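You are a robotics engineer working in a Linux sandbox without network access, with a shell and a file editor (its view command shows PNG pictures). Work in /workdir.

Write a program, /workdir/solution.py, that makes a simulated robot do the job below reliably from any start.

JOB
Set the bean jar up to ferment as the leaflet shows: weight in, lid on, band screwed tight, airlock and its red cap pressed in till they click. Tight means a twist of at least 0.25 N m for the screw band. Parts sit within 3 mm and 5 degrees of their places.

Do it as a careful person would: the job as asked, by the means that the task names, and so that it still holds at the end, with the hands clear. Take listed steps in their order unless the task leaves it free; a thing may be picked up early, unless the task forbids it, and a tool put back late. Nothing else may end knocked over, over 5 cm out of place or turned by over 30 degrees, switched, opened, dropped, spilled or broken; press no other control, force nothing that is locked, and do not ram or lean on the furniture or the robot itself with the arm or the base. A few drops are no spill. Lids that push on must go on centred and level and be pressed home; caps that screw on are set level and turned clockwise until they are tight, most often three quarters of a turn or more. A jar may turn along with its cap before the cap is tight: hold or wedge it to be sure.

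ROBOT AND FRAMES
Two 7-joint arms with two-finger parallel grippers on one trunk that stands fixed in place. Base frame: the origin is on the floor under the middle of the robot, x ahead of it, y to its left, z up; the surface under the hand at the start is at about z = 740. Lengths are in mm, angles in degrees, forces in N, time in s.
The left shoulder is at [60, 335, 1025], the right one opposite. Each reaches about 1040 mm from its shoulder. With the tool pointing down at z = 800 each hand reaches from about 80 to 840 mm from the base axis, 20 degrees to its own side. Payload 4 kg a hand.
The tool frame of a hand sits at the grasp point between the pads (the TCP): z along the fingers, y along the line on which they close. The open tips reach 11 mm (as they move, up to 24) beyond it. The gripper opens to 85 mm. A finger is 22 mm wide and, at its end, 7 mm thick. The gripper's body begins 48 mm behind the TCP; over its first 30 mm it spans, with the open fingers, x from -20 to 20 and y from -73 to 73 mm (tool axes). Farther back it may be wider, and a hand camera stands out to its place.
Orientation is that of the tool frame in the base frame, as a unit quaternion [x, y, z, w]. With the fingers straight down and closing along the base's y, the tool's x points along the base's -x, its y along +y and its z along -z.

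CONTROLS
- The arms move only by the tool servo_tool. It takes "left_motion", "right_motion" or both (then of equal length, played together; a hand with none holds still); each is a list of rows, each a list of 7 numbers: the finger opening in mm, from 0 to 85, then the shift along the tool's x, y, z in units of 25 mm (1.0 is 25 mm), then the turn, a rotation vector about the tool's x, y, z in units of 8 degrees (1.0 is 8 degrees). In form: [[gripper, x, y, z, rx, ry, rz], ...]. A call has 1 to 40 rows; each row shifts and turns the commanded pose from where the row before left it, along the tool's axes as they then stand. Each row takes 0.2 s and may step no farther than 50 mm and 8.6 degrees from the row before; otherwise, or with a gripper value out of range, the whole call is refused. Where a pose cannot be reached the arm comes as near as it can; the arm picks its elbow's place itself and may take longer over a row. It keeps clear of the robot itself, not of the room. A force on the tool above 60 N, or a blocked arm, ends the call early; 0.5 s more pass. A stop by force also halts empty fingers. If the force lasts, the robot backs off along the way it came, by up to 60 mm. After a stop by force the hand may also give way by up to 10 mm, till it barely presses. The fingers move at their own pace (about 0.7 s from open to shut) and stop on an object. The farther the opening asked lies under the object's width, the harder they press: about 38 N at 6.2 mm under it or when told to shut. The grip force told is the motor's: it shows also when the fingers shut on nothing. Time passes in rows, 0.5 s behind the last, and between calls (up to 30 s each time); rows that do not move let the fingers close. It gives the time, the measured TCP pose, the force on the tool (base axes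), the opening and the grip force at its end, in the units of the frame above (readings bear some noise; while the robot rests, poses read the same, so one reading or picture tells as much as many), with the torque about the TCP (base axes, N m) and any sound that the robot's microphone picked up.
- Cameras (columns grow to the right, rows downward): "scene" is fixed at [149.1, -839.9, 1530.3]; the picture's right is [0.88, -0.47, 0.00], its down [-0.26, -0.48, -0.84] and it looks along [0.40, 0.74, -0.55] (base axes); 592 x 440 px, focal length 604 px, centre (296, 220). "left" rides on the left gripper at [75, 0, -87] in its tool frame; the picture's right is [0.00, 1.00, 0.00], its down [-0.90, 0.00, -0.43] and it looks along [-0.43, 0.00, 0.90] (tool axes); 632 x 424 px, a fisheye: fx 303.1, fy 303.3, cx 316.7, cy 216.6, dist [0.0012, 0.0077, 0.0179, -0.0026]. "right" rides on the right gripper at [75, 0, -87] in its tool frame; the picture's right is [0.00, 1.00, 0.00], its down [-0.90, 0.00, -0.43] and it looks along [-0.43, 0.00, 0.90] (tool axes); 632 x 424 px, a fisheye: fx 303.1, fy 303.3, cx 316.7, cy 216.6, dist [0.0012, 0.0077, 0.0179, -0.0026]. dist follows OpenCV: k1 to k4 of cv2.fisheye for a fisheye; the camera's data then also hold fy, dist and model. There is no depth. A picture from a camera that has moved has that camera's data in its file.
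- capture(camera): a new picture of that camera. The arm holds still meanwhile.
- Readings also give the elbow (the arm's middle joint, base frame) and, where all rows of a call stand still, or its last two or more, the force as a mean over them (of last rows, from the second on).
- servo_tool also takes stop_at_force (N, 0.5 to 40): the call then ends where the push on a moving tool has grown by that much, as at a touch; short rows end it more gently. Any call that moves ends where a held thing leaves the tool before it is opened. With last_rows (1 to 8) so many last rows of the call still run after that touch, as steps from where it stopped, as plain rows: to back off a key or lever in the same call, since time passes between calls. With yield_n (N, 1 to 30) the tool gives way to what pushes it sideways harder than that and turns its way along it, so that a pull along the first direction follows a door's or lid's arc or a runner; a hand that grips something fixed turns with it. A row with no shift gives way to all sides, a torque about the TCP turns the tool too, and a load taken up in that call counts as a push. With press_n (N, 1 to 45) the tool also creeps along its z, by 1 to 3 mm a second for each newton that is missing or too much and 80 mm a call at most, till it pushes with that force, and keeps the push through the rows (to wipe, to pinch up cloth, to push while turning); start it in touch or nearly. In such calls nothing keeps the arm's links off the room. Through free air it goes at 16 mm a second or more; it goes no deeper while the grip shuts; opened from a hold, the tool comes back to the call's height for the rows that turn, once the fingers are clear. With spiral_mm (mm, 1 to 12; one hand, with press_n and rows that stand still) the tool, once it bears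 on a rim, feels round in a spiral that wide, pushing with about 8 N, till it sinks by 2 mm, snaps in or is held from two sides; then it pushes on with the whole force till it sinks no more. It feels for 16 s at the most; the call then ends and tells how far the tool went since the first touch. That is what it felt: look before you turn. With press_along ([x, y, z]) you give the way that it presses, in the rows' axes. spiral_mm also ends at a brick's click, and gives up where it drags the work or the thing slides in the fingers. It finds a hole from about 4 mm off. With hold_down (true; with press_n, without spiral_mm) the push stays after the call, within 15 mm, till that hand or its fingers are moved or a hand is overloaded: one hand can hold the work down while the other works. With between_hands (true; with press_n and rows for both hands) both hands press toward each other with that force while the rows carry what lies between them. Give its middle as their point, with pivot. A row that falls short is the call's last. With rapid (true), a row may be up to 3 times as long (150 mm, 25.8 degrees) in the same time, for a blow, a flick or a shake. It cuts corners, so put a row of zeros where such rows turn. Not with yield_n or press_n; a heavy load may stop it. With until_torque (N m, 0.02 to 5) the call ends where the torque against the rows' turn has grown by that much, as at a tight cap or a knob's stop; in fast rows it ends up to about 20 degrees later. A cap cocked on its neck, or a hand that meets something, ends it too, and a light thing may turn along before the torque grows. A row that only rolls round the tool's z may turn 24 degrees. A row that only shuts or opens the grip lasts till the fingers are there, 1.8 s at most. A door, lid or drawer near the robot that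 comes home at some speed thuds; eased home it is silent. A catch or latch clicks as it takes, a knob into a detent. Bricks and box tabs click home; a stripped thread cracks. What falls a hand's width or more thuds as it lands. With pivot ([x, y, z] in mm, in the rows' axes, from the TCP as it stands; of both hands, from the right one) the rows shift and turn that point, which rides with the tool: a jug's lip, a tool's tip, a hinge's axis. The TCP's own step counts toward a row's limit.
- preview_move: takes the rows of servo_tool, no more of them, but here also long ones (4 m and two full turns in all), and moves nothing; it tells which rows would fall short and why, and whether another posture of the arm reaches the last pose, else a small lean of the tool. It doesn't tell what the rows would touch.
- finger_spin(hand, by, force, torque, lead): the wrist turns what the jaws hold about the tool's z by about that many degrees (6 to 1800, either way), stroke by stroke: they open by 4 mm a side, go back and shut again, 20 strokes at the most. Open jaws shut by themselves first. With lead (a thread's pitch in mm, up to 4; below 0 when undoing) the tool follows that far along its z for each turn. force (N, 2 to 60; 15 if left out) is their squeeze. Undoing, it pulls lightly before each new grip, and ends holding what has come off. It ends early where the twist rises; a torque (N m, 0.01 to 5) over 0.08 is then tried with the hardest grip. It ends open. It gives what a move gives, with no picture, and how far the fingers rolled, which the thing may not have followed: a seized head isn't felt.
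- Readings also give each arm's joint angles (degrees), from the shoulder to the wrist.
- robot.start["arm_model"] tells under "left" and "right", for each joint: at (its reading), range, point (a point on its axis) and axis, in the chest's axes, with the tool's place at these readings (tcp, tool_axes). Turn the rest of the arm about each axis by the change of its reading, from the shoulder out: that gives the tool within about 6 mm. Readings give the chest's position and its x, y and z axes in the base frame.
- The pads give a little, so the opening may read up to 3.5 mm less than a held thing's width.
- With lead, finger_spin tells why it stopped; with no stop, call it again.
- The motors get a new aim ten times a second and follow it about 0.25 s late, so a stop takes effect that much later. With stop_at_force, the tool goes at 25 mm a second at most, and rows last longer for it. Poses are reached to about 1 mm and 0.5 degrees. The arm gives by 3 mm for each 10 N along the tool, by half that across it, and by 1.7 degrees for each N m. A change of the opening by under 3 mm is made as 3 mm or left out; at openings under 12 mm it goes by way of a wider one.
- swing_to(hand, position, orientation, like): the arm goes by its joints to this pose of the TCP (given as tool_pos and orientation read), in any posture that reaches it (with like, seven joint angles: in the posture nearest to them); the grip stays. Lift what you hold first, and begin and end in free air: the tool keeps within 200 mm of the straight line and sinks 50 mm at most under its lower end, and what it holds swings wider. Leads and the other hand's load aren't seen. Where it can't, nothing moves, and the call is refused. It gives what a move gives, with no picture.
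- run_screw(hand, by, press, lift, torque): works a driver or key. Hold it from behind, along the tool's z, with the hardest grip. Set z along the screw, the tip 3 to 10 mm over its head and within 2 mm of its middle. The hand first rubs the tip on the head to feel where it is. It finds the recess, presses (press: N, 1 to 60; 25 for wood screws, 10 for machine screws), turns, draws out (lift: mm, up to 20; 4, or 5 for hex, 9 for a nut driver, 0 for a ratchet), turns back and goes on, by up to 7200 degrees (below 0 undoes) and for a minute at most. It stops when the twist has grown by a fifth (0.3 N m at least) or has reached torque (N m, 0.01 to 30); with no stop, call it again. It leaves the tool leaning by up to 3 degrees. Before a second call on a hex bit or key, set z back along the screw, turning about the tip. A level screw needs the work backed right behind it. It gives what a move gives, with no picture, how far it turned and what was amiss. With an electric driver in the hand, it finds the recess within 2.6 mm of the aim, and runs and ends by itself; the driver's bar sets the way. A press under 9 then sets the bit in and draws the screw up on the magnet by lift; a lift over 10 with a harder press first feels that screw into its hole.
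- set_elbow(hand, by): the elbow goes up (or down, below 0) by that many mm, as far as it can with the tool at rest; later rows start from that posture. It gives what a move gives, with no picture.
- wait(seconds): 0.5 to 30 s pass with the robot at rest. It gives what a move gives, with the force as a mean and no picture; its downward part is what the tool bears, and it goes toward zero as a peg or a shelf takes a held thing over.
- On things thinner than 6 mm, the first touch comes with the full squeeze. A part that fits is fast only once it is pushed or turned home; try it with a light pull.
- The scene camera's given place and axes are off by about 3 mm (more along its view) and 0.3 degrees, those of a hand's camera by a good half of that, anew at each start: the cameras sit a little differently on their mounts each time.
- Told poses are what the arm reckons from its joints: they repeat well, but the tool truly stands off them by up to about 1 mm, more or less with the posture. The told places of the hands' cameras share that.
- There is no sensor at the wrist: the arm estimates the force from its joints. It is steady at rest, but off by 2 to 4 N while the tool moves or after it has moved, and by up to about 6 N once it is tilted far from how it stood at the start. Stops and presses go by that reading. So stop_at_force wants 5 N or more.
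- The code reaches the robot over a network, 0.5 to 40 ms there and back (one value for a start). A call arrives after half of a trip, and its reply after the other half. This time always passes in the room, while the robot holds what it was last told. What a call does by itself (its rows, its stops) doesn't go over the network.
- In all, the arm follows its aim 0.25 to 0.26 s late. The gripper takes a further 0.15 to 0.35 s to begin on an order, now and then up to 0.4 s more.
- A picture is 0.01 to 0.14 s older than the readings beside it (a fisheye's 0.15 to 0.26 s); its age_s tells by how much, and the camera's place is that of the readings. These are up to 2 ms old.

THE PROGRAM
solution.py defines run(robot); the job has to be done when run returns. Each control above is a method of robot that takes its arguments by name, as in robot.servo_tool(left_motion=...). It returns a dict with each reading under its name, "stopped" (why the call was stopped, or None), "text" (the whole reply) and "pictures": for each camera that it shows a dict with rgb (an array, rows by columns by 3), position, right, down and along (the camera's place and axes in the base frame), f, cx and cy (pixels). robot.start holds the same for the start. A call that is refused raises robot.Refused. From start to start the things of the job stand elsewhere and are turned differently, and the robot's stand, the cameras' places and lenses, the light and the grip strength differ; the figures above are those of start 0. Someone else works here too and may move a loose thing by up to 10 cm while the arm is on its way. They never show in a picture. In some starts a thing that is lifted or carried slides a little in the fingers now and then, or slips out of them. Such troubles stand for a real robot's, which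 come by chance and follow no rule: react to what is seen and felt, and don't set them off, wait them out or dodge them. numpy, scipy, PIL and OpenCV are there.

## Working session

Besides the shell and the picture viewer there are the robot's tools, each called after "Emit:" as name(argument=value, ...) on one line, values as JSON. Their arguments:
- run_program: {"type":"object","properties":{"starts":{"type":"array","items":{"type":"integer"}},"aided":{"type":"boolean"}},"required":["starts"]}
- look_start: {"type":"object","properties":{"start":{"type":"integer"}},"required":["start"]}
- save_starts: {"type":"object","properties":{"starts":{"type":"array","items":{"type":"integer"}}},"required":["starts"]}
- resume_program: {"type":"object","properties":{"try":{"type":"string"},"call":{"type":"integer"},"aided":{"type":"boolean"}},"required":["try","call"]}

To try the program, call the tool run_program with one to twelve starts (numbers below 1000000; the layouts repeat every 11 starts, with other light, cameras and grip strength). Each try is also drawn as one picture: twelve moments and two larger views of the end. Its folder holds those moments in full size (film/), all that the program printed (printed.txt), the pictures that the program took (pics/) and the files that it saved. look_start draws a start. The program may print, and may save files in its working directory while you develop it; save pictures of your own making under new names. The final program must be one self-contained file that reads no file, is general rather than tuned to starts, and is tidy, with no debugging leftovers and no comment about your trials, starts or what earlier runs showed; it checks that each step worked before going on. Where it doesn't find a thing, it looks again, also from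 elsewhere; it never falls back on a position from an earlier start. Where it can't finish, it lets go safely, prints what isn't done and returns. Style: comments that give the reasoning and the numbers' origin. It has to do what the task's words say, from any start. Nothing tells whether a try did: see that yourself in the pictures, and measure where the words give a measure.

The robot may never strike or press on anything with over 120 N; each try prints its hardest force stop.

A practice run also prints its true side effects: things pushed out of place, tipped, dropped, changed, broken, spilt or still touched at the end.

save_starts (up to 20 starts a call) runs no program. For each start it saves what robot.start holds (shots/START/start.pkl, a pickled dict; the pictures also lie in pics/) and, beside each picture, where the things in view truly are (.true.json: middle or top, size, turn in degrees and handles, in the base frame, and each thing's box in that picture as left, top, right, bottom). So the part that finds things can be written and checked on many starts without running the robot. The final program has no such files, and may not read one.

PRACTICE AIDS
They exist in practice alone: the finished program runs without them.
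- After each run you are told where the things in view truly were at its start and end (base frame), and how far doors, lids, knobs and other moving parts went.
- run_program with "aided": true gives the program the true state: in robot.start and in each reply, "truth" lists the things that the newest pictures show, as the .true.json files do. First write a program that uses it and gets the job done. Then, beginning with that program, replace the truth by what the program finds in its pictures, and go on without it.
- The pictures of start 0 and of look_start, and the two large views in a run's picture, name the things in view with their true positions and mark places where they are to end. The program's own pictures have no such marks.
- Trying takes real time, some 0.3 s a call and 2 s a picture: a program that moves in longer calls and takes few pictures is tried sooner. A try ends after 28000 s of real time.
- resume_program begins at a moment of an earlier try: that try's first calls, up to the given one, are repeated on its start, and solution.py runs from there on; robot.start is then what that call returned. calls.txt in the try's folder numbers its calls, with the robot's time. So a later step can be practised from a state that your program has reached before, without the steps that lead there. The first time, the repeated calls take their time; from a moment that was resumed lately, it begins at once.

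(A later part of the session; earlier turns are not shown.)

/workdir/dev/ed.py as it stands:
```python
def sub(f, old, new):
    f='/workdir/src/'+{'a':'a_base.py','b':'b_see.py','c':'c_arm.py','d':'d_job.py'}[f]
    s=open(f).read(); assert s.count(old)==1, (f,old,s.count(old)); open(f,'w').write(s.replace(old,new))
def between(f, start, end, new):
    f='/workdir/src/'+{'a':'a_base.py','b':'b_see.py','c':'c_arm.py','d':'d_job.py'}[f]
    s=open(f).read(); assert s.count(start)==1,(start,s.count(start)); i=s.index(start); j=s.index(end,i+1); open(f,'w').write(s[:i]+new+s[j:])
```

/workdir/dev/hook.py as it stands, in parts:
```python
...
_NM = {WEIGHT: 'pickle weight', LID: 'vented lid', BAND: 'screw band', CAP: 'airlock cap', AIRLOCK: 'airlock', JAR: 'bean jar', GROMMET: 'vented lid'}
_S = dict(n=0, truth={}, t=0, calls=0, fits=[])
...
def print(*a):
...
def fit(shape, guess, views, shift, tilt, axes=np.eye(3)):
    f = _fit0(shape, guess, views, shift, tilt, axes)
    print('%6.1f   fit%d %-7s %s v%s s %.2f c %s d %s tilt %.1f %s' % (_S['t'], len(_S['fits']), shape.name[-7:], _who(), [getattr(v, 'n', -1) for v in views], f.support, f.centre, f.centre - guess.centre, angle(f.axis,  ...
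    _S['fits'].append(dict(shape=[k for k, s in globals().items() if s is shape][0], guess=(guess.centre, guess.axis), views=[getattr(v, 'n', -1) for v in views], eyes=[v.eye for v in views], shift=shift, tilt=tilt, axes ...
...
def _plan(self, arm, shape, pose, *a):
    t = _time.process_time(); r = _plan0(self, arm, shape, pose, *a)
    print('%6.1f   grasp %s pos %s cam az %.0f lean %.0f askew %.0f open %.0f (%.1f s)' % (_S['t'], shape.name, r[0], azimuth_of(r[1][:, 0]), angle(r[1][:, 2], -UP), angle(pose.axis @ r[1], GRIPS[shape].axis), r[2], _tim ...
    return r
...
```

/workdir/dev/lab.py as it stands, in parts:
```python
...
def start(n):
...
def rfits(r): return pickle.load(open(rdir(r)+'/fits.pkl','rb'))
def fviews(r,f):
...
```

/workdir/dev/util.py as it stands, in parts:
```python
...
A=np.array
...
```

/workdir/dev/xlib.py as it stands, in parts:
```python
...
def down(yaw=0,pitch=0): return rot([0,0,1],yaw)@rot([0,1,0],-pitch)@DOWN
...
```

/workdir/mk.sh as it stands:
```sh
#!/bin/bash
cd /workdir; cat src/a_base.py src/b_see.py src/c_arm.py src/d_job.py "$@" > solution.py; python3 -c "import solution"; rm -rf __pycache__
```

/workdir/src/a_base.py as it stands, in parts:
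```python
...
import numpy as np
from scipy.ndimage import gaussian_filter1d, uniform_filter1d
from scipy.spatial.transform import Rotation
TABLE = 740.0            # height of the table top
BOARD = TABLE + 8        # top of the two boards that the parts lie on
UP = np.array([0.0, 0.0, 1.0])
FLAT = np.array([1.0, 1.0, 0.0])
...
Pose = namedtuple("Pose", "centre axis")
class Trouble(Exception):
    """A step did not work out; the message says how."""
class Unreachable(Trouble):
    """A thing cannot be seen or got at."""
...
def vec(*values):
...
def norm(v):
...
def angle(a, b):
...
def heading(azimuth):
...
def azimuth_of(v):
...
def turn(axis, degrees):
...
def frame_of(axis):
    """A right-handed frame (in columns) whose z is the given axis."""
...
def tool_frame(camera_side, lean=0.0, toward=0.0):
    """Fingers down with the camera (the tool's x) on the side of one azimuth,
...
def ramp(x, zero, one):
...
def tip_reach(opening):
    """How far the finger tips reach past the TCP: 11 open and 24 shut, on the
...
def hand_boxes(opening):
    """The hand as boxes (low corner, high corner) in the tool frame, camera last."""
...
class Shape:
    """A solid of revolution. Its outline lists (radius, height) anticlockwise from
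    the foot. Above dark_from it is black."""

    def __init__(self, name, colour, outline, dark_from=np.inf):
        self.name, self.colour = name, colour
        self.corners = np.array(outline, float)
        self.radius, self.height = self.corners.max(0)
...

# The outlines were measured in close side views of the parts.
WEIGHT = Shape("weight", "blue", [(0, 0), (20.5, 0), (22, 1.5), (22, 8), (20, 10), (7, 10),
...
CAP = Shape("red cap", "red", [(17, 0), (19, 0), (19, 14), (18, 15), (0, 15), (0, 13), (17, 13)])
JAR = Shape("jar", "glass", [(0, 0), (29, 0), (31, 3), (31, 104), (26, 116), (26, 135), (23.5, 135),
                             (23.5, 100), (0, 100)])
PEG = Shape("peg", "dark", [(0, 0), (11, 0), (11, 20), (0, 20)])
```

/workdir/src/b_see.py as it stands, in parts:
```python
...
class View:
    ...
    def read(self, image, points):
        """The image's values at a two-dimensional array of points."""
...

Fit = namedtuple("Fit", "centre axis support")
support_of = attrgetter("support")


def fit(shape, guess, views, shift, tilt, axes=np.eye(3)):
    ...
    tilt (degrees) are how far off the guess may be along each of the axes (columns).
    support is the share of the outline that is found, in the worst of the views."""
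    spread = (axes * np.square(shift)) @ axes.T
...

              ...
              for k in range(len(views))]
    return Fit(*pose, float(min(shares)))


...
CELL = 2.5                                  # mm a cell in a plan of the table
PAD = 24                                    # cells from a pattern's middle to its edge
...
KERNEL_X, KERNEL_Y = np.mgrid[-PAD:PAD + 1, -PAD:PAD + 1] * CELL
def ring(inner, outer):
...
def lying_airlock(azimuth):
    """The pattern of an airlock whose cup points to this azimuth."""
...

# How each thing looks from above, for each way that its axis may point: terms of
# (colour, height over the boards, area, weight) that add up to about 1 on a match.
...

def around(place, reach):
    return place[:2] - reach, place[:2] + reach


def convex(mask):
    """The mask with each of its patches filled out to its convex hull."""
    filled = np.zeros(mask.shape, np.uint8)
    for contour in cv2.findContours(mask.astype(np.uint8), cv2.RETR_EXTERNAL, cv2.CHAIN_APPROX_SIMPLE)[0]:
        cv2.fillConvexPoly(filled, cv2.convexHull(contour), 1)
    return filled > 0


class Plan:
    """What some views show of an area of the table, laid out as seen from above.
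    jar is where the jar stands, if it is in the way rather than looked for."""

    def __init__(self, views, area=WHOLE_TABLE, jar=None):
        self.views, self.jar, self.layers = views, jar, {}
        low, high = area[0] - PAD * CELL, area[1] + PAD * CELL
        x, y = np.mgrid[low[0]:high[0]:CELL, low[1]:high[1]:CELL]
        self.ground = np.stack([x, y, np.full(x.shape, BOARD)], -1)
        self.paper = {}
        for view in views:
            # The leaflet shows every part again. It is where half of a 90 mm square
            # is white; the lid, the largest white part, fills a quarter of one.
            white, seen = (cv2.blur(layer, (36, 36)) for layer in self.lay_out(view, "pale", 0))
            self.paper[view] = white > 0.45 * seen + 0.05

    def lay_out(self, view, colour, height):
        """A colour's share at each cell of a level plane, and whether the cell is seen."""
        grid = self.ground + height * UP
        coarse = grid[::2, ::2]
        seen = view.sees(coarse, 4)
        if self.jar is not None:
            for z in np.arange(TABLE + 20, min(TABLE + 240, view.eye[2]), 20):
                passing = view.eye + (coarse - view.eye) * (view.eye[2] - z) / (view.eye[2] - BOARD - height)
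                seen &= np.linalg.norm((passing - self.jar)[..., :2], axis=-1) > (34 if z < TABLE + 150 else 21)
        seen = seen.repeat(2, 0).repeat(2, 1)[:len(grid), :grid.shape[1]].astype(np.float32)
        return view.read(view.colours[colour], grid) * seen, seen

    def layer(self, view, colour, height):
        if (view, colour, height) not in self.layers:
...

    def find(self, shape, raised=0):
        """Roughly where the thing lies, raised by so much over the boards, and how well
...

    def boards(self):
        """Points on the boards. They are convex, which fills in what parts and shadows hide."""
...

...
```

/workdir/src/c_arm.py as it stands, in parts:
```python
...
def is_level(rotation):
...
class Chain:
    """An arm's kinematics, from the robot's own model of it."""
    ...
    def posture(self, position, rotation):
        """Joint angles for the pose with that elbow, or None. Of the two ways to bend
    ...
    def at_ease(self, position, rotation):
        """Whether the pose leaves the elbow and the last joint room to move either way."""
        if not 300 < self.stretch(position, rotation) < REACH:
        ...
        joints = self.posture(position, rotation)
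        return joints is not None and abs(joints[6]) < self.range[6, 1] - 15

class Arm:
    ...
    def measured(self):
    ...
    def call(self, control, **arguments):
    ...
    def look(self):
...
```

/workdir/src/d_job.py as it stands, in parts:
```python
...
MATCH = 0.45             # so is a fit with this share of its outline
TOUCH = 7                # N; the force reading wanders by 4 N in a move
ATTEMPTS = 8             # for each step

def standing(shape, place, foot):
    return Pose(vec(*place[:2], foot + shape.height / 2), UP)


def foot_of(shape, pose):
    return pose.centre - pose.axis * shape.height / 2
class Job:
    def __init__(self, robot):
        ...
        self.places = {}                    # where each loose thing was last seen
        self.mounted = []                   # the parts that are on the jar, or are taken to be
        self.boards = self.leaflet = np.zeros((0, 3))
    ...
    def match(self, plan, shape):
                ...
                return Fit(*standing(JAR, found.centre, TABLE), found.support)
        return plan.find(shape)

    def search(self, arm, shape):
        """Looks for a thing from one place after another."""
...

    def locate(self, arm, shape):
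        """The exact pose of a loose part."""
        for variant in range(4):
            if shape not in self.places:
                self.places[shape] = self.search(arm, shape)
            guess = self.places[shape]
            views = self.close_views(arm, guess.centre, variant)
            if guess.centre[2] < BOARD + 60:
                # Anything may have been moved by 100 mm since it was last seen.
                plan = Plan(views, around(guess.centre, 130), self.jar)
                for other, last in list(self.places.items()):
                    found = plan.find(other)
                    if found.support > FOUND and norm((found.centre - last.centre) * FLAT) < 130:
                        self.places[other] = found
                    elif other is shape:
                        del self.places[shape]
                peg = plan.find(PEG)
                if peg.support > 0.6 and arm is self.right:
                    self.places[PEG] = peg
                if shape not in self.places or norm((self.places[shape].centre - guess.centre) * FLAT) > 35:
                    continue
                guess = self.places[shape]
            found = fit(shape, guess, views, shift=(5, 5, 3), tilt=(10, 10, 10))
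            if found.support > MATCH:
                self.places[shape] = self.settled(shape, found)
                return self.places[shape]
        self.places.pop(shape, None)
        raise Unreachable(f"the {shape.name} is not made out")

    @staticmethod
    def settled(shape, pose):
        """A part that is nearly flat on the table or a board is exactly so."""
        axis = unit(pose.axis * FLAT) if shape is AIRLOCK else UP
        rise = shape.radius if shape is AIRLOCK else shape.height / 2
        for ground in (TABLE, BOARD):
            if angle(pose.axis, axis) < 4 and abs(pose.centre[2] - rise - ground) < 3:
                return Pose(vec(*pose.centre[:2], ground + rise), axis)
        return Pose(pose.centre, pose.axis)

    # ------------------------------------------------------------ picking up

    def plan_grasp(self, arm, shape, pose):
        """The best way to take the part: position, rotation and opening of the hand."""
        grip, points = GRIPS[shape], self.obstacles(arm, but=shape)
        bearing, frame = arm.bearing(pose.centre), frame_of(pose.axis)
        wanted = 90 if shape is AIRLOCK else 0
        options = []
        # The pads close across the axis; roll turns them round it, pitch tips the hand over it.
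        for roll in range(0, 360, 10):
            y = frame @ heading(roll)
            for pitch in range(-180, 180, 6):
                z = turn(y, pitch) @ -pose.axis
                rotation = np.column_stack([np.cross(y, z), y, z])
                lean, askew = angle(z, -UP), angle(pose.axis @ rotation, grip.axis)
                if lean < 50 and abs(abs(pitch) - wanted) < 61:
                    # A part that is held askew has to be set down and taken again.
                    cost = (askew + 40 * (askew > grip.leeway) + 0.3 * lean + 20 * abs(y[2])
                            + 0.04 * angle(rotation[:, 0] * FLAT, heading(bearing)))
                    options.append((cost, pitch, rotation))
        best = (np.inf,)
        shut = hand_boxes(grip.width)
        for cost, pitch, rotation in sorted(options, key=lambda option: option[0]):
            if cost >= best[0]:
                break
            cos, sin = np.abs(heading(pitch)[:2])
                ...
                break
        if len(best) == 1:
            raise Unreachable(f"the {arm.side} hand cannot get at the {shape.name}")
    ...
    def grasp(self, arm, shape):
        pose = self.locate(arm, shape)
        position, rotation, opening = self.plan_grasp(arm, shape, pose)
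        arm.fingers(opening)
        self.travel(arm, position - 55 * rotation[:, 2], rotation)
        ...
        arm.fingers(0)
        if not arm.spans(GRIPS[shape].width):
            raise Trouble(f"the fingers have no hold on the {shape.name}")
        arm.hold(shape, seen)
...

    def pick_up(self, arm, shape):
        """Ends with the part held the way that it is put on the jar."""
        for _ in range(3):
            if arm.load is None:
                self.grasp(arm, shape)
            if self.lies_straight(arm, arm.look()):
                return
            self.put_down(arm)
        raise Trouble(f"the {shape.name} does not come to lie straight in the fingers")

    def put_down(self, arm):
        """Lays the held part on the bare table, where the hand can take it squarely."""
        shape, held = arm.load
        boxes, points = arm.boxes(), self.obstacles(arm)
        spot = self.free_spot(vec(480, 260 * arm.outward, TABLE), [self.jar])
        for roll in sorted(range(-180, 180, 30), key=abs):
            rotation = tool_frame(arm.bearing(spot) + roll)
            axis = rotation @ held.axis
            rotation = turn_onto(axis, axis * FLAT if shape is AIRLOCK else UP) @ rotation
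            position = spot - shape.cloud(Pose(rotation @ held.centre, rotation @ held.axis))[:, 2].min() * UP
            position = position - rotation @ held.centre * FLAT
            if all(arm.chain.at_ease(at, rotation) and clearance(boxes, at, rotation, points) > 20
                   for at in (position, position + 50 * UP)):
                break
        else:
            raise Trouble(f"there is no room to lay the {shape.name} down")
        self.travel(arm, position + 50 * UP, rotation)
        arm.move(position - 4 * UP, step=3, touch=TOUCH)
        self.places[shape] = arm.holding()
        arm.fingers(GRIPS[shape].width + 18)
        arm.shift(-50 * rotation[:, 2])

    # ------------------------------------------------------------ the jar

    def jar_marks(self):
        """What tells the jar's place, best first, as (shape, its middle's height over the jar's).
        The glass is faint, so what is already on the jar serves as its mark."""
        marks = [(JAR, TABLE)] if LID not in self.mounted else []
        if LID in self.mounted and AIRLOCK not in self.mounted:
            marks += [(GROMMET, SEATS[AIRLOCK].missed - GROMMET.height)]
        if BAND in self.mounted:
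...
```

View /workdir/view/a.png

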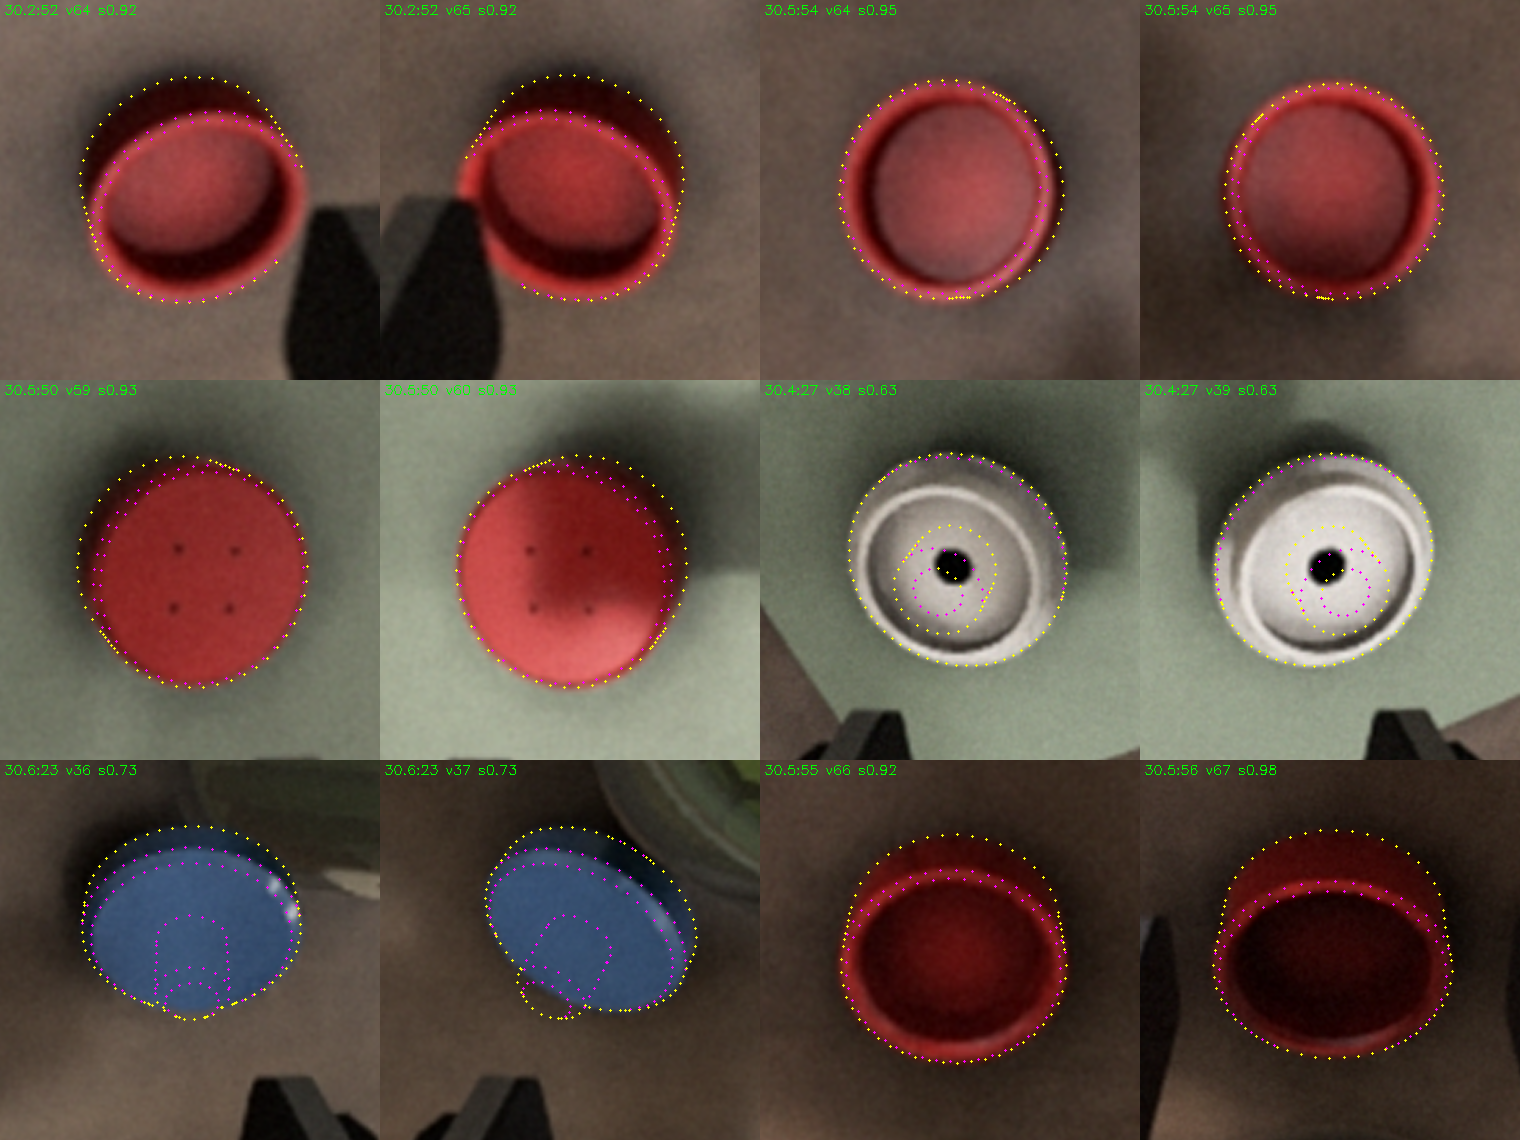

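```bash
cd /workdir && rm -rf src_v2 && cp -r src src_v2 && cd dev && cat > t1.py <<'E'
from lab import *
s=start(0)
ch=Chain(s['arm_model']['left'],A(s['chest position'],float),A(s['chest axes'],float))
print(ch.range.tolist())
for p in [(400,0),(480,260),(600,150),(700,200),(800,100),(860,30)]:
    pos=vec(*p,770); b=azimuth_of(pos-ch.shoulder); print(p)
    for lean in (0,24,36,48):
        row=[]
        for d in (0,30,60,90,135,180,-135,-90,-60,-30):
            R=tool_frame(b+d,lean,b+d); j=ch.posture(pos,R)
            row.append('   --    ' if j is None else '%4d,%4d'%(j[4],j[5]))
        print('  ',lean,' |'.join(row))
E
python3 t1.py
```

```text
[[-175.0, 175.0], [-126.0, 126.0], [-175.0, 175.0], [2.0, 145.0], [-175.0, 175.0], [-117.0, 117.0], [-175.0, 175.0]]
(400, 0)
   0   22,  38 |  22,  38 |  22,  38 |  22,  38 |  22,  38 |  22,  38 |  22,  38 |  22,  38 |  22,  38 |  22,  38
   24  -56, -15 | -86, -28 |  66,  40 |  47,  54 |  28,  70 |  12,  76 |   0,  65 | -13,  42 | -24,  22 | -54,   1
   36  -17, -36 | -61, -42 |  79,  50 |  53,  64 |  30,  85 |  11,  94 |  -6,  80 | -25,  50 | -55,  26 |  39, -20
   48    --     | -52, -62 |  85,  62 |  57,  75 |  33, 100 |   --     | -11,  96 | -33,  60 | -68,  37 |  42, -41
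(480, 260)
   0   26,  33 |  26,  33 |  26,  33 |  26,  33 |  26,  33 |  26,  33 |  26,  33 |  26,  33 |  26,  33 |  26,  33
   24  -40, -19 | -75, -29 |  73,  39 |  51,  50 |  29,  64 |  13,  68 |   0,  59 | -15,  36 | -32,  17 |  21,  -5
   36    --     | -56, -47 |  83,  50 |  55,  61 |  30,  79 |  11,  86 |  -5,  73 | -27,  45 | -63,  24 |  33, -26
   48    --     | -52, -68 |  86,  62 |  58,  72 |  32,  93 |  10, 103 | -10,  87 | -33,  55 | -72,  36 |  41, -46
(600, 150)
   0   18,  50 |  18,  50 |  18,  50 |  18,  50 |  18,  50 |  18,  50 |  18,  50 |  18,  50 |  18,  50 |  18,  50
   24   72,  13 |  71,  29 |  56,  45 |  43,  62 |  27,  84 |  11,  94 |  -1,  81 | -11,  54 | -16,  32 |  -4,  13
   36  -28, -22 | -74, -36 |  72,  52 |  51,  71 |  31, 103 |   --     |  -8, 101 | -23,  61 | -41,  33 |  69, -12
   48   -9, -46 | -57, -52 |  82,  61 |  57,  81 |   --     |   --     |   --     | -32,  70 | -59,  40 |  50, -30
(700, 200)
   0   15,  64 |  15,  64 |  15,  64 |  15,  64 |  15,  64 |  15,  64 |  15,  64 |  15,  64 |  15,  64 |  15,  64
   24   40,  20 |  54,  34 |  48,  52 |  39,  72 |   --     |   --     |   --     | -10,  68 | -12,  44 |  -1,  24
   36  -53, -13 | -89, -34 |  64,  55 |  48,  80 |   --     |   --     |   --     | -22,  74 | -32,  41 | -57,  12
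   48  -13, -33 | -64, -45 |  77,  62 |  57,  88 |   --     |   --     |   --     | -32,  83 | -51,  45 |  65, -23
(800, 100)
   0    --     |   --     |   --     |   --     |   --     |   --     |   --     |   --     |   --     |   --    
   24   21,  37 |  36,  48 |  36,  72 |   --     |   --     |   --     |   --     |   --     | -11,  71 |  -1,  44
   36   47,  14 |  64,  37 |  52,  66 |   --     |   --     |   --     |   --     |   --     | -24,  61 | -22,  26
   48  -29, -15 | -83, -38 |  68,  66 |   --     |   --     |   --     |   --     |   --     | -40,  59 | -71,  20
(860, 30)
   0    --     |   --     |   --     |   --     |   --     |   --     |   --     |   --     |   --     |   --    
   24    --     |   --     |   --     |   --     |   --     |   --     |   --     |   --     |   --     |   --    
   36   23,  27 |  46,  46 |   --     |   --     |   --     |   --     |   --     |   --     |   --     | -14,  42
   48   89,   7 |  77,  38 |   --     |   --     |   --     |   --     |   --     |   --     |   --     | -44,  27
```

```bash
cd /workdir/dev && cat > e1.py <<'E'
from ed import *
sub('a','''    the foot. Above dark_from it is black."""

    def __init__(self, name, colour, outline, dark_from=np.inf):
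        self.name, self.colour = name, colour
''','''    the foot. rests lists the tilts at which it can lie still, the usual one first.
    Above dark_from it is black."""

    def __init__(self, name, colour, outline, rests=(0,), dark_from=np.inf):
        self.name, self.colour, self.rests = name, colour, rests
''')
sub('a','''    @staticmethod
    def spin(''','''    def resting(self, place, ground, tilt=0, azimuth=0):
        """Its pose on level ground, with its axis tilted toward an azimuth."""
        cos, sin, _ = heading(tilt)
        rise = np.max(self.corners @ [sin, -cos])
        return Pose(vec(*place[:2], ground + rise), cos * UP + sin * heading(azimuth))

    @staticmethod
    def spin(''')
between('a','# The outlines were measured','JAR = Shape','''# Outlines as measured on the parts. Overturned, the weight and the lid lean on their
# rim and their knob, at the slope of the line that joins the two.
WEIGHT = Shape("weight", "blue", [(0, 0), (20.5, 0), (22, 1.5), (22, 8), (20, 10), (7, 10),
                                  (7, 24), (5, 26), (0, 26)], rests=(0, 90, 133, 180))
LID = Shape("lid", "pale", [(4.5, 6), (18, 6), (18, 0), (20, 0), (23, 6), (26, 6), (26, 9), (10, 9),
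                            (10, 23), (5.5, 23)], rests=(0, 139, 180), dark_from=9)
GROMMET = Shape("grommet", "dark", [(5.5, 0), (10, 0), (10, 14), (5.5, 14)])
BAND = Shape("screw band", "gold", [(28, 0), (30.5, 0), (31, 17), (30, 18), (21.7, 18), (21.7, 16),
                                    (28, 16)], rests=(0, 90, 180))
AIRLOCK = Shape("airlock", "pale", [(0, 0), (4.5, 0), (4.5, 17.5), (8, 17.5), (8, 30.5), (15.6, 38.5),
                                    (15.6, 93), (13.6, 93), (13.6, 40), (0, 40)], rests=(90,))
CAP = Shape("red cap", "red", [(16.2, 0), (19, 0), (19, 14), (18, 15), (0, 15), (0, 13), (16.2, 13)],
            rests=(0, 90, 180))
''')
sub('a','from scipy.ndimage import gaussian_filter1d, uniform_filter1d','from scipy.ndimage import distance_transform_edt, gaussian_filter1d, uniform_filter1d')

sub('b','''Fit = namedtuple("Fit", "centre axis support")
support_of = attrgetter("support")
''','''Fit = namedtuple("Fit", "centre axis support merit", defaults=[-np.inf])
support_of, merit_of = attrgetter("support"), attrgetter("merit")
''')
sub('b','''    support is the share of the outline that is found, in the worst of the views."""''',
'''    support is the share of the outline that is found, in the worst of the views. merit
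    counts all edges found, less those missed: the inner ones tell which way up it lies."""''')
sub('b','''    return Fit(*pose, float(min(shares)))''','''    return Fit(*pose, float(min(shares)), match.sum() - np.sum(~match))''')
between('b','# How each thing looks from above','def around','''def convex(mask):
    """The mask with each of its patches filled out to its convex hull."""
    filled = np.zeros(mask.shape, np.uint8)
    for contour in cv2.findContours(mask.astype(np.uint8), cv2.RETR_EXTERNAL, cv2.CHAIN_APPROX_SIMPLE)[0]:
        cv2.fillConvexPoly(filled, cv2.convexHull(contour), 1)
    return filled > 0


def tumbled_patterns(shape):
    """Patterns for the unusual ways in which a part can lie: its colour within its outline,
    but not from 12 mm outside it on, which is as far as a slanting view smears it."""
    for tilt in shape.rests[1:]:
        for azimuth in range(0, 360, 30) if tilt < 180 else [0]:
            points = shape.cloud(shape.resting(UP, 0, tilt, azimuth))
            body = np.zeros(KERNEL_X.shape, np.uint8)
            body[tuple(np.rint(points[:, :2].T / CELL).astype(int) + PAD)] = 1
            body = cv2.morphologyEx(body, cv2.MORPH_CLOSE, np.ones((2, 2)))
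            outside, height = distance_transform_edt(~convex(body)) * CELL, round(points[:, 2].mean())
            yield tilt, azimuth, [(shape.colour, height, distance_transform_edt(body) > 1.5, 1),
                                  (shape.colour, height, (outside > 12) & (outside < 20), -1)]


# How each thing looks from above at a tilt and azimuth of its axis: terms of
# (colour, height over the boards, area, weight) that add up to about 1 on a match.
PATTERNS = {
    WEIGHT: [(0, 0, [("blue", 8, ring(0, 18), 1), ("blue", 8, ring(32, 42), -1)])],
    LID: [(0, 0, [("pale", 9, ring(15, 23), 0.85), ("dark", 14, ring(0, 10), 0.35), ("pale", 9, ring(33, 43), -1)])],
    BAND: [(0, 0, [("gold", 14, ring(22, 29), 1.1), ("gold", 14, ring(10, 16), -0.6), ("gold", 14, ring(40, 48), -1)])],
    CAP: [(0, 0, [("red", 10, ring(0, 15), 1), ("red", 10, ring(27, 37), -1), ("gold", 10, ring(27, 37), -1)])],
    AIRLOCK: [(90, azimuth, lying_airlock(azimuth)) for azimuth in range(0, 360, 12)],
    JAR: [(0, 0, [("bean", 93, ring(0, 25), 1.2), ("bean", 93, ring(32, 42), -1.2)])],
    PEG: [(0, 0, [("dark", 20, ring(0, 4), 0.8), ("board", 20, ring(7, 10), 0.2), ("board", 0, ring(25, 35), 0.2),
                  ("pale", 0, ring(7, 25), -0.5), ("dark", 20, ring(8, 13), -0.8)])],
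}


''')
s=open('/workdir/src/b_see.py').read()
i=s.rindex('def convex(mask)'); j=s.index('class Plan:')
open('/workdir/src/b_see.py','w').write(s[:i]+s[j:])
between('b','    def find(self, shape, raised=0):','    def boards','''    def matches(self, shape, raised=0, any_way=False):
        """For each way that the thing may lie, raised by so much over the boards: roughly
        where it would be and how well it matches there, over all views. Best first."""
        allowed = np.zeros(self.ground.shape[:2], bool)
        allowed[PAD:-PAD, PAD:-PAD] = True
        off_paper = {view: 1 - cv2.dilate(paper.astype(np.float32), np.ones((7, 7)))
                     for view, paper in self.paper.items()}
        found = []
        for tilt, azimuth, terms in [*PATTERNS[shape], *(tumbled_patterns(shape) if any_way else [])]:
            total, count = 0, 0.15
            for view in self.views:
                score, trust = 0, None
                for colour, height, mask, weight in terms:
                    kernel = (mask / mask.sum()).astype(np.float32)
                    share, seen = (cv2.filter2D(layer, -1, kernel) for layer in self.layer(view, colour, height + raised))
                    score = score + weight * share / (seen + 0.02)
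                    if trust is None:
                        trust = ramp(seen, 0.4, 0.9) * off_paper[view]
                total, count = total + score * trust, count + trust
            score = 1.15 * total / count * allowed
            cell = np.unravel_index(score.argmax(), score.shape)
            pose = shape.resting(self.ground[cell], TABLE if shape is JAR else BOARD + raised, tilt, azimuth)
            found.append(Fit(*pose, float(score[cell])))
        return sorted(found, key=support_of, reverse=True)

    def find(self, shape, raised=0, any_way=False):
        return self.matches(shape, raised, any_way)[0]

''')

sub('c','''        """Whether the pose leaves the elbow and the last joint room to move either way."""''',
'''        """Whether the pose leaves the elbow and the last joint room to move either way,
        with the wrist still bent as it is with the fingers down."""''')
sub('c','''        return joints is not None and abs(joints[6]) < self.range[6, 1] - 15''','''        return joints is not None and joints[5] > 10 and abs(joints[6]) < self.range[6, 1] - 15''')

s=open('/workdir/src/d_job.py').read()
s=s.replace('''def standing(shape, place, foot):
    return Pose(vec(*place[:2], foot + shape.height / 2), UP)


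''','')
import re
s=re.sub(r'standing\((\w+), ',r'\1.resting(',s)
open('/workdir/src/d_job.py','w').write(s)
sub('d','''        self.mounted = []  ''','''        self.disturbed = set()              # the parts that may no longer lie the usual way up
        self.mounted = []  ''')
sub('d','''        return plan.find(shape)

''','''        return plan.find(shape, any_way=shape in self.disturbed)

''')
between('d','    def locate(','    # ------------------------------------------------------------ picking up','''    def locate(self, arm, shape):
        """The exact pose of a loose part."""
        for variant in range(4):
            if shape not in self.places:
                self.places[shape] = self.search(arm, shape)
            guesses = [self.places[shape]]
            expected = guesses[0].centre
            views = self.close_views(arm, expected, variant)
            if expected[2] < BOARD + 60:
                # Anything may have been moved by 100 mm since it was last seen.
                plan = Plan(views, around(expected, 130), self.jar)
                for other, last in list(self.places.items()):
                    found = self.match(plan, other)
                    if found.support > FOUND and norm((found.centre - last.centre) * FLAT) < 130:
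                        self.places[other] = found
                    elif other is shape:
                        del self.places[shape]
                peg = plan.find(PEG)
                if peg.support > 0.6 and arm is self.right:
                    self.places[PEG] = peg
                if shape not in self.places or norm((self.places[shape].centre - expected) * FLAT) > 35:
                    continue
                guesses = [self.places[shape]]
                if shape in self.disturbed and shape is not AIRLOCK:
                    guesses = [guess for guess in plan.matches(shape, any_way=True)
                               if norm((guess.centre - guesses[0].centre) * FLAT) < 25]
            found = max((fit(shape, guess, views, shift=(5, 5, 4), tilt=(10, 10, 10)) for guess in guesses), key=merit_of)
            if found.support > MATCH:
                self.places[shape] = self.settled(shape, found)
                return self.places[shape]
        self.places.pop(shape, None)
        raise Unreachable(f"the {shape.name} is not made out")

    @staticmethod
    def settled(shape, pose):
        """A part that is nearly at rest on the table or a board is exactly so."""
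        for tilt in shape.rests:
            for ground in (TABLE, BOARD):
                rest = shape.resting(pose.centre, ground, tilt, azimuth_of(pose.axis))
                if angle(pose.axis, rest.axis) < 4 and norm(pose.centre - rest.centre) < 3:
                    return rest
        return Pose(pose.centre, pose.axis)

''')
between('d','    def plan_grasp(','        best = (np.inf,)','''    def plan_grasp(self, arm, shape, pose):
        """The best way to take the part: position and rotation of the hand, the width between
        its pads and the room to leave it. A part that has tumbled is taken by its widest
        section, with the hand as far round toward its top as it gets."""
        grip, points = GRIPS[shape], self.obstacles(arm, but=shape)
        bearing, frame = arm.bearing(pose.centre), frame_of(pose.axis)
        tumbled = shape is not AIRLOCK and angle(pose.axis, UP) > 60
        width = 2 * shape.radius if tumbled else grip.width
        wanted = 90 if shape is AIRLOCK else 0
        options = []
        # The pads close across the axis; roll turns them round it, pitch tips the hand over it.
        for roll in range(0, 360, 10):
            y = frame @ heading(roll)
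            for pitch in range(-180, 180, 6):
                z = turn(y, pitch) @ -pose.axis
                rotation = np.column_stack([np.cross(y, z), y, z])
                lean, askew = angle(z, -UP), angle(pose.axis @ rotation, grip.axis)
                if lean < LEAN + 1 and (tumbled or abs(abs(pitch) - wanted) < 61):
                    # A part that is held askew has to be set down and taken again.
                    cost = (askew + 40 * (askew > grip.leeway) + 0.3 * lean + 20 * abs(y[2])
                            + 0.04 * angle(rotation[:, 0] * FLAT, heading(bearing)))
                    options.append((cost, pitch, rotation))
''')
between('d','        shut = hand_boxes(grip.width)','        if len(best) == 1:','''        shut, ground = hand_boxes(width), shape.cloud(pose)[:, 2].min()
        waist = shape.corners[shape.corners[:, 0] > shape.radius - 1, 1].mean()
        for cost, pitch, rotation in sorted(options, key=lambda option: option[0]):
            if cost >= best[0]:
                break
            # The point on the axis that the pads' last 12 mm (airlock: 20 mm) are centred on.
            # It lies high enough for their lowest corner to pass over the ground or the lid's disc.
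            depth = 10 if shape is AIRLOCK else 6
            if tumbled:
                anchor = pose.centre + waist * pose.axis
                anchor[2] = max(anchor[2], ground + 3 + np.abs(rotation[2]) @ [11, 0, depth])
            else:
                anchor = foot_of(shape, pose) + pose.axis * (grip.tips + np.abs(heading(pitch)) @ [depth, 11, 0])
            for higher in (0, 2):
                position = anchor - rotation[:, 2] * (tip_reach(width) - depth + higher)
                if not arm.chain.at_ease(position, rotation):
                    break
                if min(lowest(shut, position, rotation) - TABLE, clearance(shut, position, rotation, self.boards)) < 2:
                    continue
                for play in (18, 9):
                    boxes = hand_boxes(width + play)
                    gap = min(clearance(boxes, position - back * rotation[:, 2], rotation, points) for back in (0, 25, 55))
                    total = cost + 5 * higher + (18 - play) + 3 * max(12 - gap, 0)
                    if gap > 1 and total < best[0]:
                        best = total, position, rotation, width, play
                break
''')
sub('d','''        position, rotation, opening = self.plan_grasp(arm, shape, pose)
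        arm.fingers(opening)''','''        position, rotation, width, play = self.plan_grasp(arm, shape, pose)
        arm.fingers(width + play)''')
sub('d','''        if not arm.spans(GRIPS[shape].width):
            raise Trouble(f"the fingers have no hold on the {shape.name}")''','''        if not arm.spans(width):
            raise Trouble(f"the fingers have no hold on the {shape.name}")''')
between('d','    def pick_up(','    # ------------------------------------------------------------ the jar','''    def pick_up(self, arm, shape):
        """Ends with the part held the way that it is put on the jar. One that lies upside
        down takes two or three turns by way of the table."""
        for _ in range(5):
            try:
                if arm.load is None:
                    self.grasp(arm, shape)
            finally:
                self.disturbed.add(shape)
            if self.lies_straight(arm, arm.look()):
                return
            self.put_down(arm)
        raise Trouble(f"the {shape.name} does not come to lie straight in the fingers")

    def put_down(self, arm):
        """Lays the held part on the bare table, as nearly the usual way up as the hand can lean.
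        It leans sideways, so that it can come back from the other side and turn the part on."""
        shape, held = arm.load
        width, boxes, points = arm.measured()[2], arm.boxes(), self.obstacles(arm)
        spot = self.free_spot(vec(500, 260 * arm.outward, TABLE), [self.jar])
        options = []
        for roll in range(-180, 180, 30):
            rotation = tool_frame(arm.bearing(spot) + roll)
            axis = rotation @ held.axis
            usual = axis * FLAT if shape is AIRLOCK else UP
            rotation = turn(np.cross(axis, usual), min(angle(axis, usual), LEAN)) @ rotation
            # The move ends at a touch, 4 mm too low for the part or with the hand still 2 mm clear.
            foot = shape.cloud(Pose(rotation @ held.centre, rotation @ held.axis))[:, 2].min() + 4
            position = spot - rotation @ held.centre * FLAT - min(foot, lowest(hand_boxes(width), 0 * UP, rotation) - 2) * UP
            if all(arm.chain.at_ease(at, rotation) and clearance(boxes, at, rotation, points) > 20
                   for at in (position, position + 55 * UP)):
                options.append((abs(roll) + 400 * abs(rotation[:, 2] @ heading(arm.bearing(spot))), position, rotation))
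        if not options:
            raise Trouble(f"there is no room to lay the {shape.name} down")
        _, position, rotation = min(options, key=lambda option: option[0])
        self.travel(arm, position + 55 * UP, rotation)
        arm.move(position, step=3, touch=TOUCH)
        self.places[shape] = arm.holding()
        arm.fingers(width + 18)
        arm.shift(-50 * rotation[:, 2])

''')
sub('d','''TOUCH = 7  ''','''LEAN = 48                # the most that a hand can lean at the table, with its camera underneath
TOUCH = 7  ''')
E
python3 e1.py && cd .. && sed -i "s/print('%6.1f   grasp %s pos %s cam az %.0f lean %.0f askew %.0f open %.0f (%.1f s)'/print('%6.1f   grasp %s pos %s cam az %.0f lean %.0f askew %.0f width %.0f (%.1f s)'/; s/s %.2f c %s d %s tilt %.1f %s' % (_S\['t'\], len(_S\['fits'\]), shape.name\[-7:\], _who(), \[getattr(v, 'n', -1) for v in views\], f.support,/s %.2f m %.0f c %s d %s tilt %.1f %s' % (_S['t'], len(_S['fits']), shape.name[-7:], _who(), [getattr(v, 'n', -1) for v in views], f.support, f.merit,/" dev/hook.py && ./mk.sh dev/hook.py && grep -n "resting(" src/d_job.py | cut -c1-150
```

```text
59:            things += [(shape, shape.resting(self.jar, SEATS[shape].entered)) for shape in self.mounted]
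141:                return Fit(*JAR.resting(found.centre, TABLE), found.support)
216:                rest = shape.resting(pose.centre, ground, tilt, azimuth_of(pose.axis))
364:            guess = Pose(JAR.resting(place, TABLE).centre + rise * UP, UP)
367:                self.jar, self.jar_in_doubt = JAR.resting(found.centre, TABLE).centre, False
423:        self.jar = JAR.resting(arm.holding().centre, TABLE).centre
475:            guess = AIRLOCK.resting(self.jar, SEATS[AIRLOCK].home)
494:            self.travel(arm, shape.resting(self.jar - back, over + 15).centre - nominal @ arm.load[1].centre, nominal)
501:            start = shape.resting(aim, over).centre - rotation @ held.centre
546:            wanted = shape.resting(self.jar, seat.home + play)
630:                    self.jar, self.jar_in_doubt = JAR.resting(place, TABLE).centre, True
634:                    self.places[shape] = shape.resting(place, BOARD)
```

```bash
cd /workdir/dev && nproc && cat > t2.py <<'E'
# multi-hypothesis test on logged locate views:  t2.py glob...
from lab import *
import time
from multiprocessing import Pool
NM={'WEIGHT':'pickle weight','LID':'vented lid','BAND':'screw band','CAP':'airlock cap'}
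def job(a):
    r,k=a; f=rfits(r)[k]; sh=globals()[f['shape']]; V=fviews(r,f)
    t=[v.truth.get(NM[f['shape']]) for v in V]; t=t[0] or t[1]
    if not t: return ''
    t0=time.process_time()
    plan=Plan(V,around(f['guess'][0],130)); M=plan.matches(sh,any_way=True)
    G=[g for g in M if norm((g.centre-M[0].centre)*FLAT)<25]
    F=sorted((fit(sh,g,V,shift=(5,5,4),tilt=(10,10,10)) for g in G),key=merit_of,reverse=True)
    ok=[abs(angle(x.axis,UP)-t['tilt'])<15 for x in F]
    good=next((x for x,o in zip(F,ok) if o),None); bad=next((x for x,o in zip(F,ok) if not o),None)
    d=lambda x: 'none' if x is None else 'm %4.0f s %.2f t %3.0f'%(x.merit,x.support,angle(x.axis,UP))
    return '%s %-6s %s:%d v%s tt %3d plan %.2f n %d | good %s err %s| bad %s | %.1fs'%('ok ' if ok[0] else 'BAD',f['shape'],r,k,f['views'],t['tilt'],M[0].support,len(G),d(good),good and (good.centre-t['centre']).round(0),d(bad),time.process_time()-t0)
jobs=[]
for pat in sys.argv[1:]:
    for d in sorted(glob.glob('/workdir/runs/'+pat)):
        a,b=d.split('/')[-1].split('_start'); r='%d.%s'%(int(a),b); seen=set()
        for k,f in enumerate(rfits(r)):
            if f['who'].startswith('locate') and f['shape'] in NM and tuple(f['views']) not in seen: seen.add(tuple(f['views'])); jobs.append((r,k))
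cv2.setNumThreads(1)
with Pool() as p:
    for s in p.imap(job,jobs):
        if s: print(s)
E
export OMP_NUM_THREADS=1 OPENBLAS_NUM_THREADS=1; time python3 t2.py '030_start[2456]' | cut -c1-150
```

```text
2
ok  WEIGHT 30.2:10 v[13, 14] tt   0 plan 0.89 n 26 | good m  154 s 0.75 t   2 err [ 1. -0.  2.]| bad m   -4 s 0.77 t 168 | 3.9s
ok  WEIGHT 30.2:14 v[18, 19] tt   0 plan 0.94 n 26 | good m  227 s 0.77 t   1 err [ 1. -1.  1.]| bad m   -5 s 0.70 t 169 | 3.9s
ok  LID    30.2:21 v[26, 27] tt  13 plan 1.11 n 14 | good m  198 s 0.88 t  13 err [ 0. -1.  1.]| bad m -220 s 0.76 t 165 | 3.4s
ok  BAND   30.2:28 v[34, 35] tt   0 plan 1.11 n 13 | good m  377 s 0.86 t   1 err [ 1. -1.  1.]| bad m -206 s 0.53 t 179 | 2.8s
ok  CAP    30.2:46 v[54, 55] tt   0 plan 1.02 n 14 | good m  184 s 0.97 t   1 err [ 0. -0.  1.]| bad m   24 s 0.73 t  59 | 1.8s
ok  CAP    30.2:48 v[59, 60] tt   0 plan 1.01 n 14 | good m  114 s 0.88 t   1 err [0. 0. 1.]| bad m    0 s 0.33 t  62 | 1.9s
ok  CAP    30.2:52 v[64, 65] tt 180 plan 1.04 n 14 | good m  173 s 0.92 t 177 err [ 1. -0.  2.]| bad m  124 s 0.92 t   3 | 1.8s
ok  WEIGHT 30.4:10 v[13, 14] tt   0 plan 0.98 n 26 | good m  148 s 0.69 t   3 err [1. 0. 1.]| bad m  -25 s 0.67 t 164 | 3.9s
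ok  LID    30.4:17 v[21, 22] tt   0 plan 1.13 n 14 | good m  266 s 0.94 t   1 err [-0.  0.  2.]| bad m -218 s 0.82 t 179 | 3.3s
BAD LID    30.4:20 v[27, 28] tt 180 plan 0.97 n 14 | good m   -4 s 0.99 t 179 err [0. 1. 1.]| bad m   40 s 0.66 t   1 | 3.4s
BAD LID    30.4:22 v[30, 31] tt 180 plan 0.91 n 14 | good m    5 s 0.96 t 178 err [0. 0. 1.]| bad m   16 s 0.59 t   2 | 3.3s
BAD LID    30.4:23 v[32, 33] tt 180 plan 0.97 n 14 | good m   -4 s 0.83 t 176 err [-0.  0. -0.]| bad m   33 s 0.65 t   1 | 3.3s
ok  LID    30.4:24 v[34, 35] tt 180 plan 0.92 n 14 | good m   40 s 0.98 t 179 err [0. 1. 0.]| bad m   -5 s 0.61 t   1 | 3.3s
BAD LID    30.4:27 v[38, 39] tt 180 plan 0.93 n 14 | good m   21 s 0.98 t 179 err [0. 0. 1.]| bad m   25 s 0.62 t   1 | 3.4s
BAD LID    30.4:30 v[42, 43] tt 180 plan 0.91 n 14 | good m   10 s 0.97 t 178 err [ 0. -0.  1.]| bad m   13 s 0.61 t   2 | 3.5s
ok  LID    30.4:33 v[46, 47] tt 180 plan 0.92 n 14 | good m   29 s 0.79 t 176 err [ 0. -0.  0.]| bad m   25 s 0.62 t   1 | 3.4s
ok  LID    30.4:36 v[50, 51] tt 180 plan 0.91 n 14 | good m   25 s 0.97 t 178 err [-1. -0.  1.]| bad m   22 s 0.61 t   2 | 3.5s
ok  LID    30.4:39 v[54, 55] tt 180 plan 0.93 n 14 | good m   59 s 0.93 t 178 err [0. 0. 1.]| bad m   25 s 0.61 t   2 | 3.3s
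ok  WEIGHT 30.5:10 v[13, 14] tt  20 plan 1.04 n 26 | good m  205 s 0.80 t  20 err [1. 1. 1.]| bad m   31 s 0.87 t 157 | 4.3s
ok  WEIGHT 30.5:14 v[18, 19] tt   0 plan 1.01 n 26 | good m  243 s 0.62 t   1 err [ 1.  0. -0.]| bad m  -57 s 0.61 t 167 | 3.8s
ok  LID    30.5:21 v[26, 27] tt   0 plan 1.11 n 14 | good m  244 s 0.91 t   0 err [2. 0. 2.]| bad m -200 s 0.85 t 177 | 3.4s
ok  LID    30.5:25 v[31, 32] tt   0 plan 1.12 n 14 | good m  239 s 0.93 t   0 err [2. 1. 1.]| bad m -220 s 0.85 t 178 | 3.3s
ok  BAND   30.5:32 v[39, 40] tt   0 plan 1.12 n 10 | good m  380 s 0.89 t   1 err [1. 0. 1.]| bad m -196 s 0.55 t 178 | 2.3s
ok  CAP    30.5:50 v[59, 60] tt   0 plan 1.05 n 14 | good m  178 s 0.93 t   1 err [1. 0. 1.]| bad m   28 s 0.70 t  54 | 2.0s
ok  CAP    30.5:54 v[64, 65] tt 180 plan 0.91 n 14 | good m  187 s 0.95 t 178 err [1. 1. 3.]| bad m  167 s 0.95 t   1 | 2.1s
ok  WEIGHT 30.6:10 v[13, 14] tt   0 plan 0.98 n 26 | good m  275 s 0.89 t   1 err [ 1. -1.  1.]| bad m   29 s 0.84 t 178 | 3.9s
BAD WEIGHT 30.6:14 v[18, 19] tt 134 plan 1.02 n 26 | good m   22 s 0.75 t 135 err [ 1. -0. -0.]| bad m   66 s 0.67 t  46 | 3.5s
BAD WEIGHT 30.6:15 v[20, 21] tt 134 plan 1.02 n 26 | good m   53 s 0.85 t 134 err [ 1. -0.  0.]| bad m   70 s 0.77 t  46 | 3.8s
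BAD WEIGHT 30.6:16 v[22, 23] tt 134 plan 1.02 n 26 | good m   47 s 0.82 t 134 err [ 1. -1.  0.]| bad m   51 s 0.70 t  46 | 3.8s
ok  WEIGHT 30.6:17 v[24, 25] tt 134 plan 1.02 n 26 | good m   61 s 0.91 t 134 err [ 1. -1. -1.]| bad m   50 s 0.74 t  46 | 3.9s
ok  WEIGHT 30.6:18 v[28, 29] tt 134 plan 0.94 n 26 | good m  -11 s 0.65 t 134 err [ 1. -1. -0.]| bad m -156 s 0.27 t 114 | 4.1s
BAD WEIGHT 30.6:19 v[30, 31] tt 134 plan 1.05 n 26 | good m   59 s 0.86 t 134 err [ 1. -1.  1.]| bad m   77 s 0.73 t  47 | 3.9s
ok  WEIGHT 30.6:22 v[34, 35] tt 134 plan 1.00 n 26 | good m   39 s 0.74 t 134 err [ 1. -1.  0.]| bad m -117 s 0.24 t 152 | 3.7s
BAD WEIGHT 30.6:23 v[36, 37] tt 134 plan 1.04 n 26 | good m   67 s 0.82 t 134 err [ 1. -1.  0.]| bad m   77 s 0.73 t  45 | 4.2s
ok  WEIGHT 30.6:26 v[40, 41] tt 134 plan 1.00 n 26 | good m   39 s 0.78 t 135 err [ 1. -0. -0.]| bad m -125 s 0.44 t  27 | 4.3s
BAD WEIGHT 30.6:27 v[42, 43] tt 134 plan 1.05 n 26 | good m   65 s 0.84 t 134 err [ 1. -1.  0.]| bad m   73 s 0.74 t  45 | 4.1s
ok  WEIGHT 30.6:30 v[46, 47] tt 134 plan 1.00 n 26 | good m   52 s 0.78 t 135 err [ 1. -0. -0.]| bad m  -94 s 0.47 t  49 | 4.1s
BAD WEIGHT 30.6:31 v[48, 49] tt 134 plan 1.04 n 26 | good m   67 s 0.85 t 134 err [ 1. -1.  0.]| bad m   76 s 0.74 t  45 | 4.1s
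ok  WEIGHT 30.6:34 v[52, 53] tt 134 plan 1.00 n 26 | good m   36 s 0.74 t 135 err [ 1. -0. -0.]| bad m -152 s 0.21 t 160 | 4.1s
BAD WEIGHT 30.6:35 v[54, 55] tt 134 plan 1.05 n 26 | good m   65 s 0.84 t 134 err [ 1. -1.  0.]| bad m   75 s 0.73 t  46 | 4.1s
ok  WEIGHT 30.6:38 v[58, 59] tt 134 plan 0.98 n 26 | good m   51 s 0.82 t 134 err [ 1. -1. -1.]| bad m -155 s 0.15 t 114 | 4.2s
real	1m13.883s
user	2m22.018s
sys	0m2.209s
```

```bash
cd /workdir && cat > dev/tumble.py <<'E'


# ======== development: drops parts on purpose and picks them up again (not part of the final program)
CHEAT = True
_fit1 = _fit0
def _fit0(shape, guess, views, shift, tilt, axes=np.eye(3)):
    f = _fit1(shape, guess, views, shift, tilt, axes)
    t = [getattr(v, 'truth', {}).get(_NM.get(shape)) for v in views]; t = t[0] or t[-1]
    if CHEAT and t and abs(angle(f.axis, UP) - t['tilt']) < 12 and norm(f.centre - t['centre']) < 4: f = f._replace(merit=f.merit + 1000)
    return f
def _run0(robot):
    job = Job(robot); rng = np.random.default_rng(int(abs(robot.start['pictures']['left']['rgb'].astype(np.int64).sum())) % 100000)
    job.manage(job.survey)
    for shape in (WEIGHT, LID, BAND, CAP):
        arm = job.right if shape is CAP else job.left
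        job.park(arm.other)
        for k in range(4):
            if not job.manage(lambda: job.pick_up(arm, shape), 3):
                print('GAVE UP', shape.name); job.manage(job.recover, 2); job.manage(job.free_hands, 2); break
            t = _S['truth'].get(_NM[shape]); print('DONE held', shape.name, 'tilt', t and t['tilt'], 't %.0f' % _S['t'])
            if k == 3:
                job.put_down(arm); break
            pos = vec(rng.uniform(480, 680), rng.uniform(150, 330) * arm.outward, rng.uniform(860, 950)); b = arm.bearing(pos)
            for _ in range(20):
                d = b + rng.choice([-1, 1]) * rng.uniform(60, 110); R = tool_frame(d, rng.uniform(30, 70), d)
                if arm.chain.at_ease(pos, R) and not is_level(R): break
            job.manage(lambda: job.travel(arm, pos, R), 1)
            if arm.load:
                place = arm.holding().centre
                arm.fingers(85); arm.call('wait', seconds=2); job.places[shape] = shape.resting(place, BOARD)
E
./mk.sh dev/hook.py dev/tumble.py
```

```text
(no output)
```

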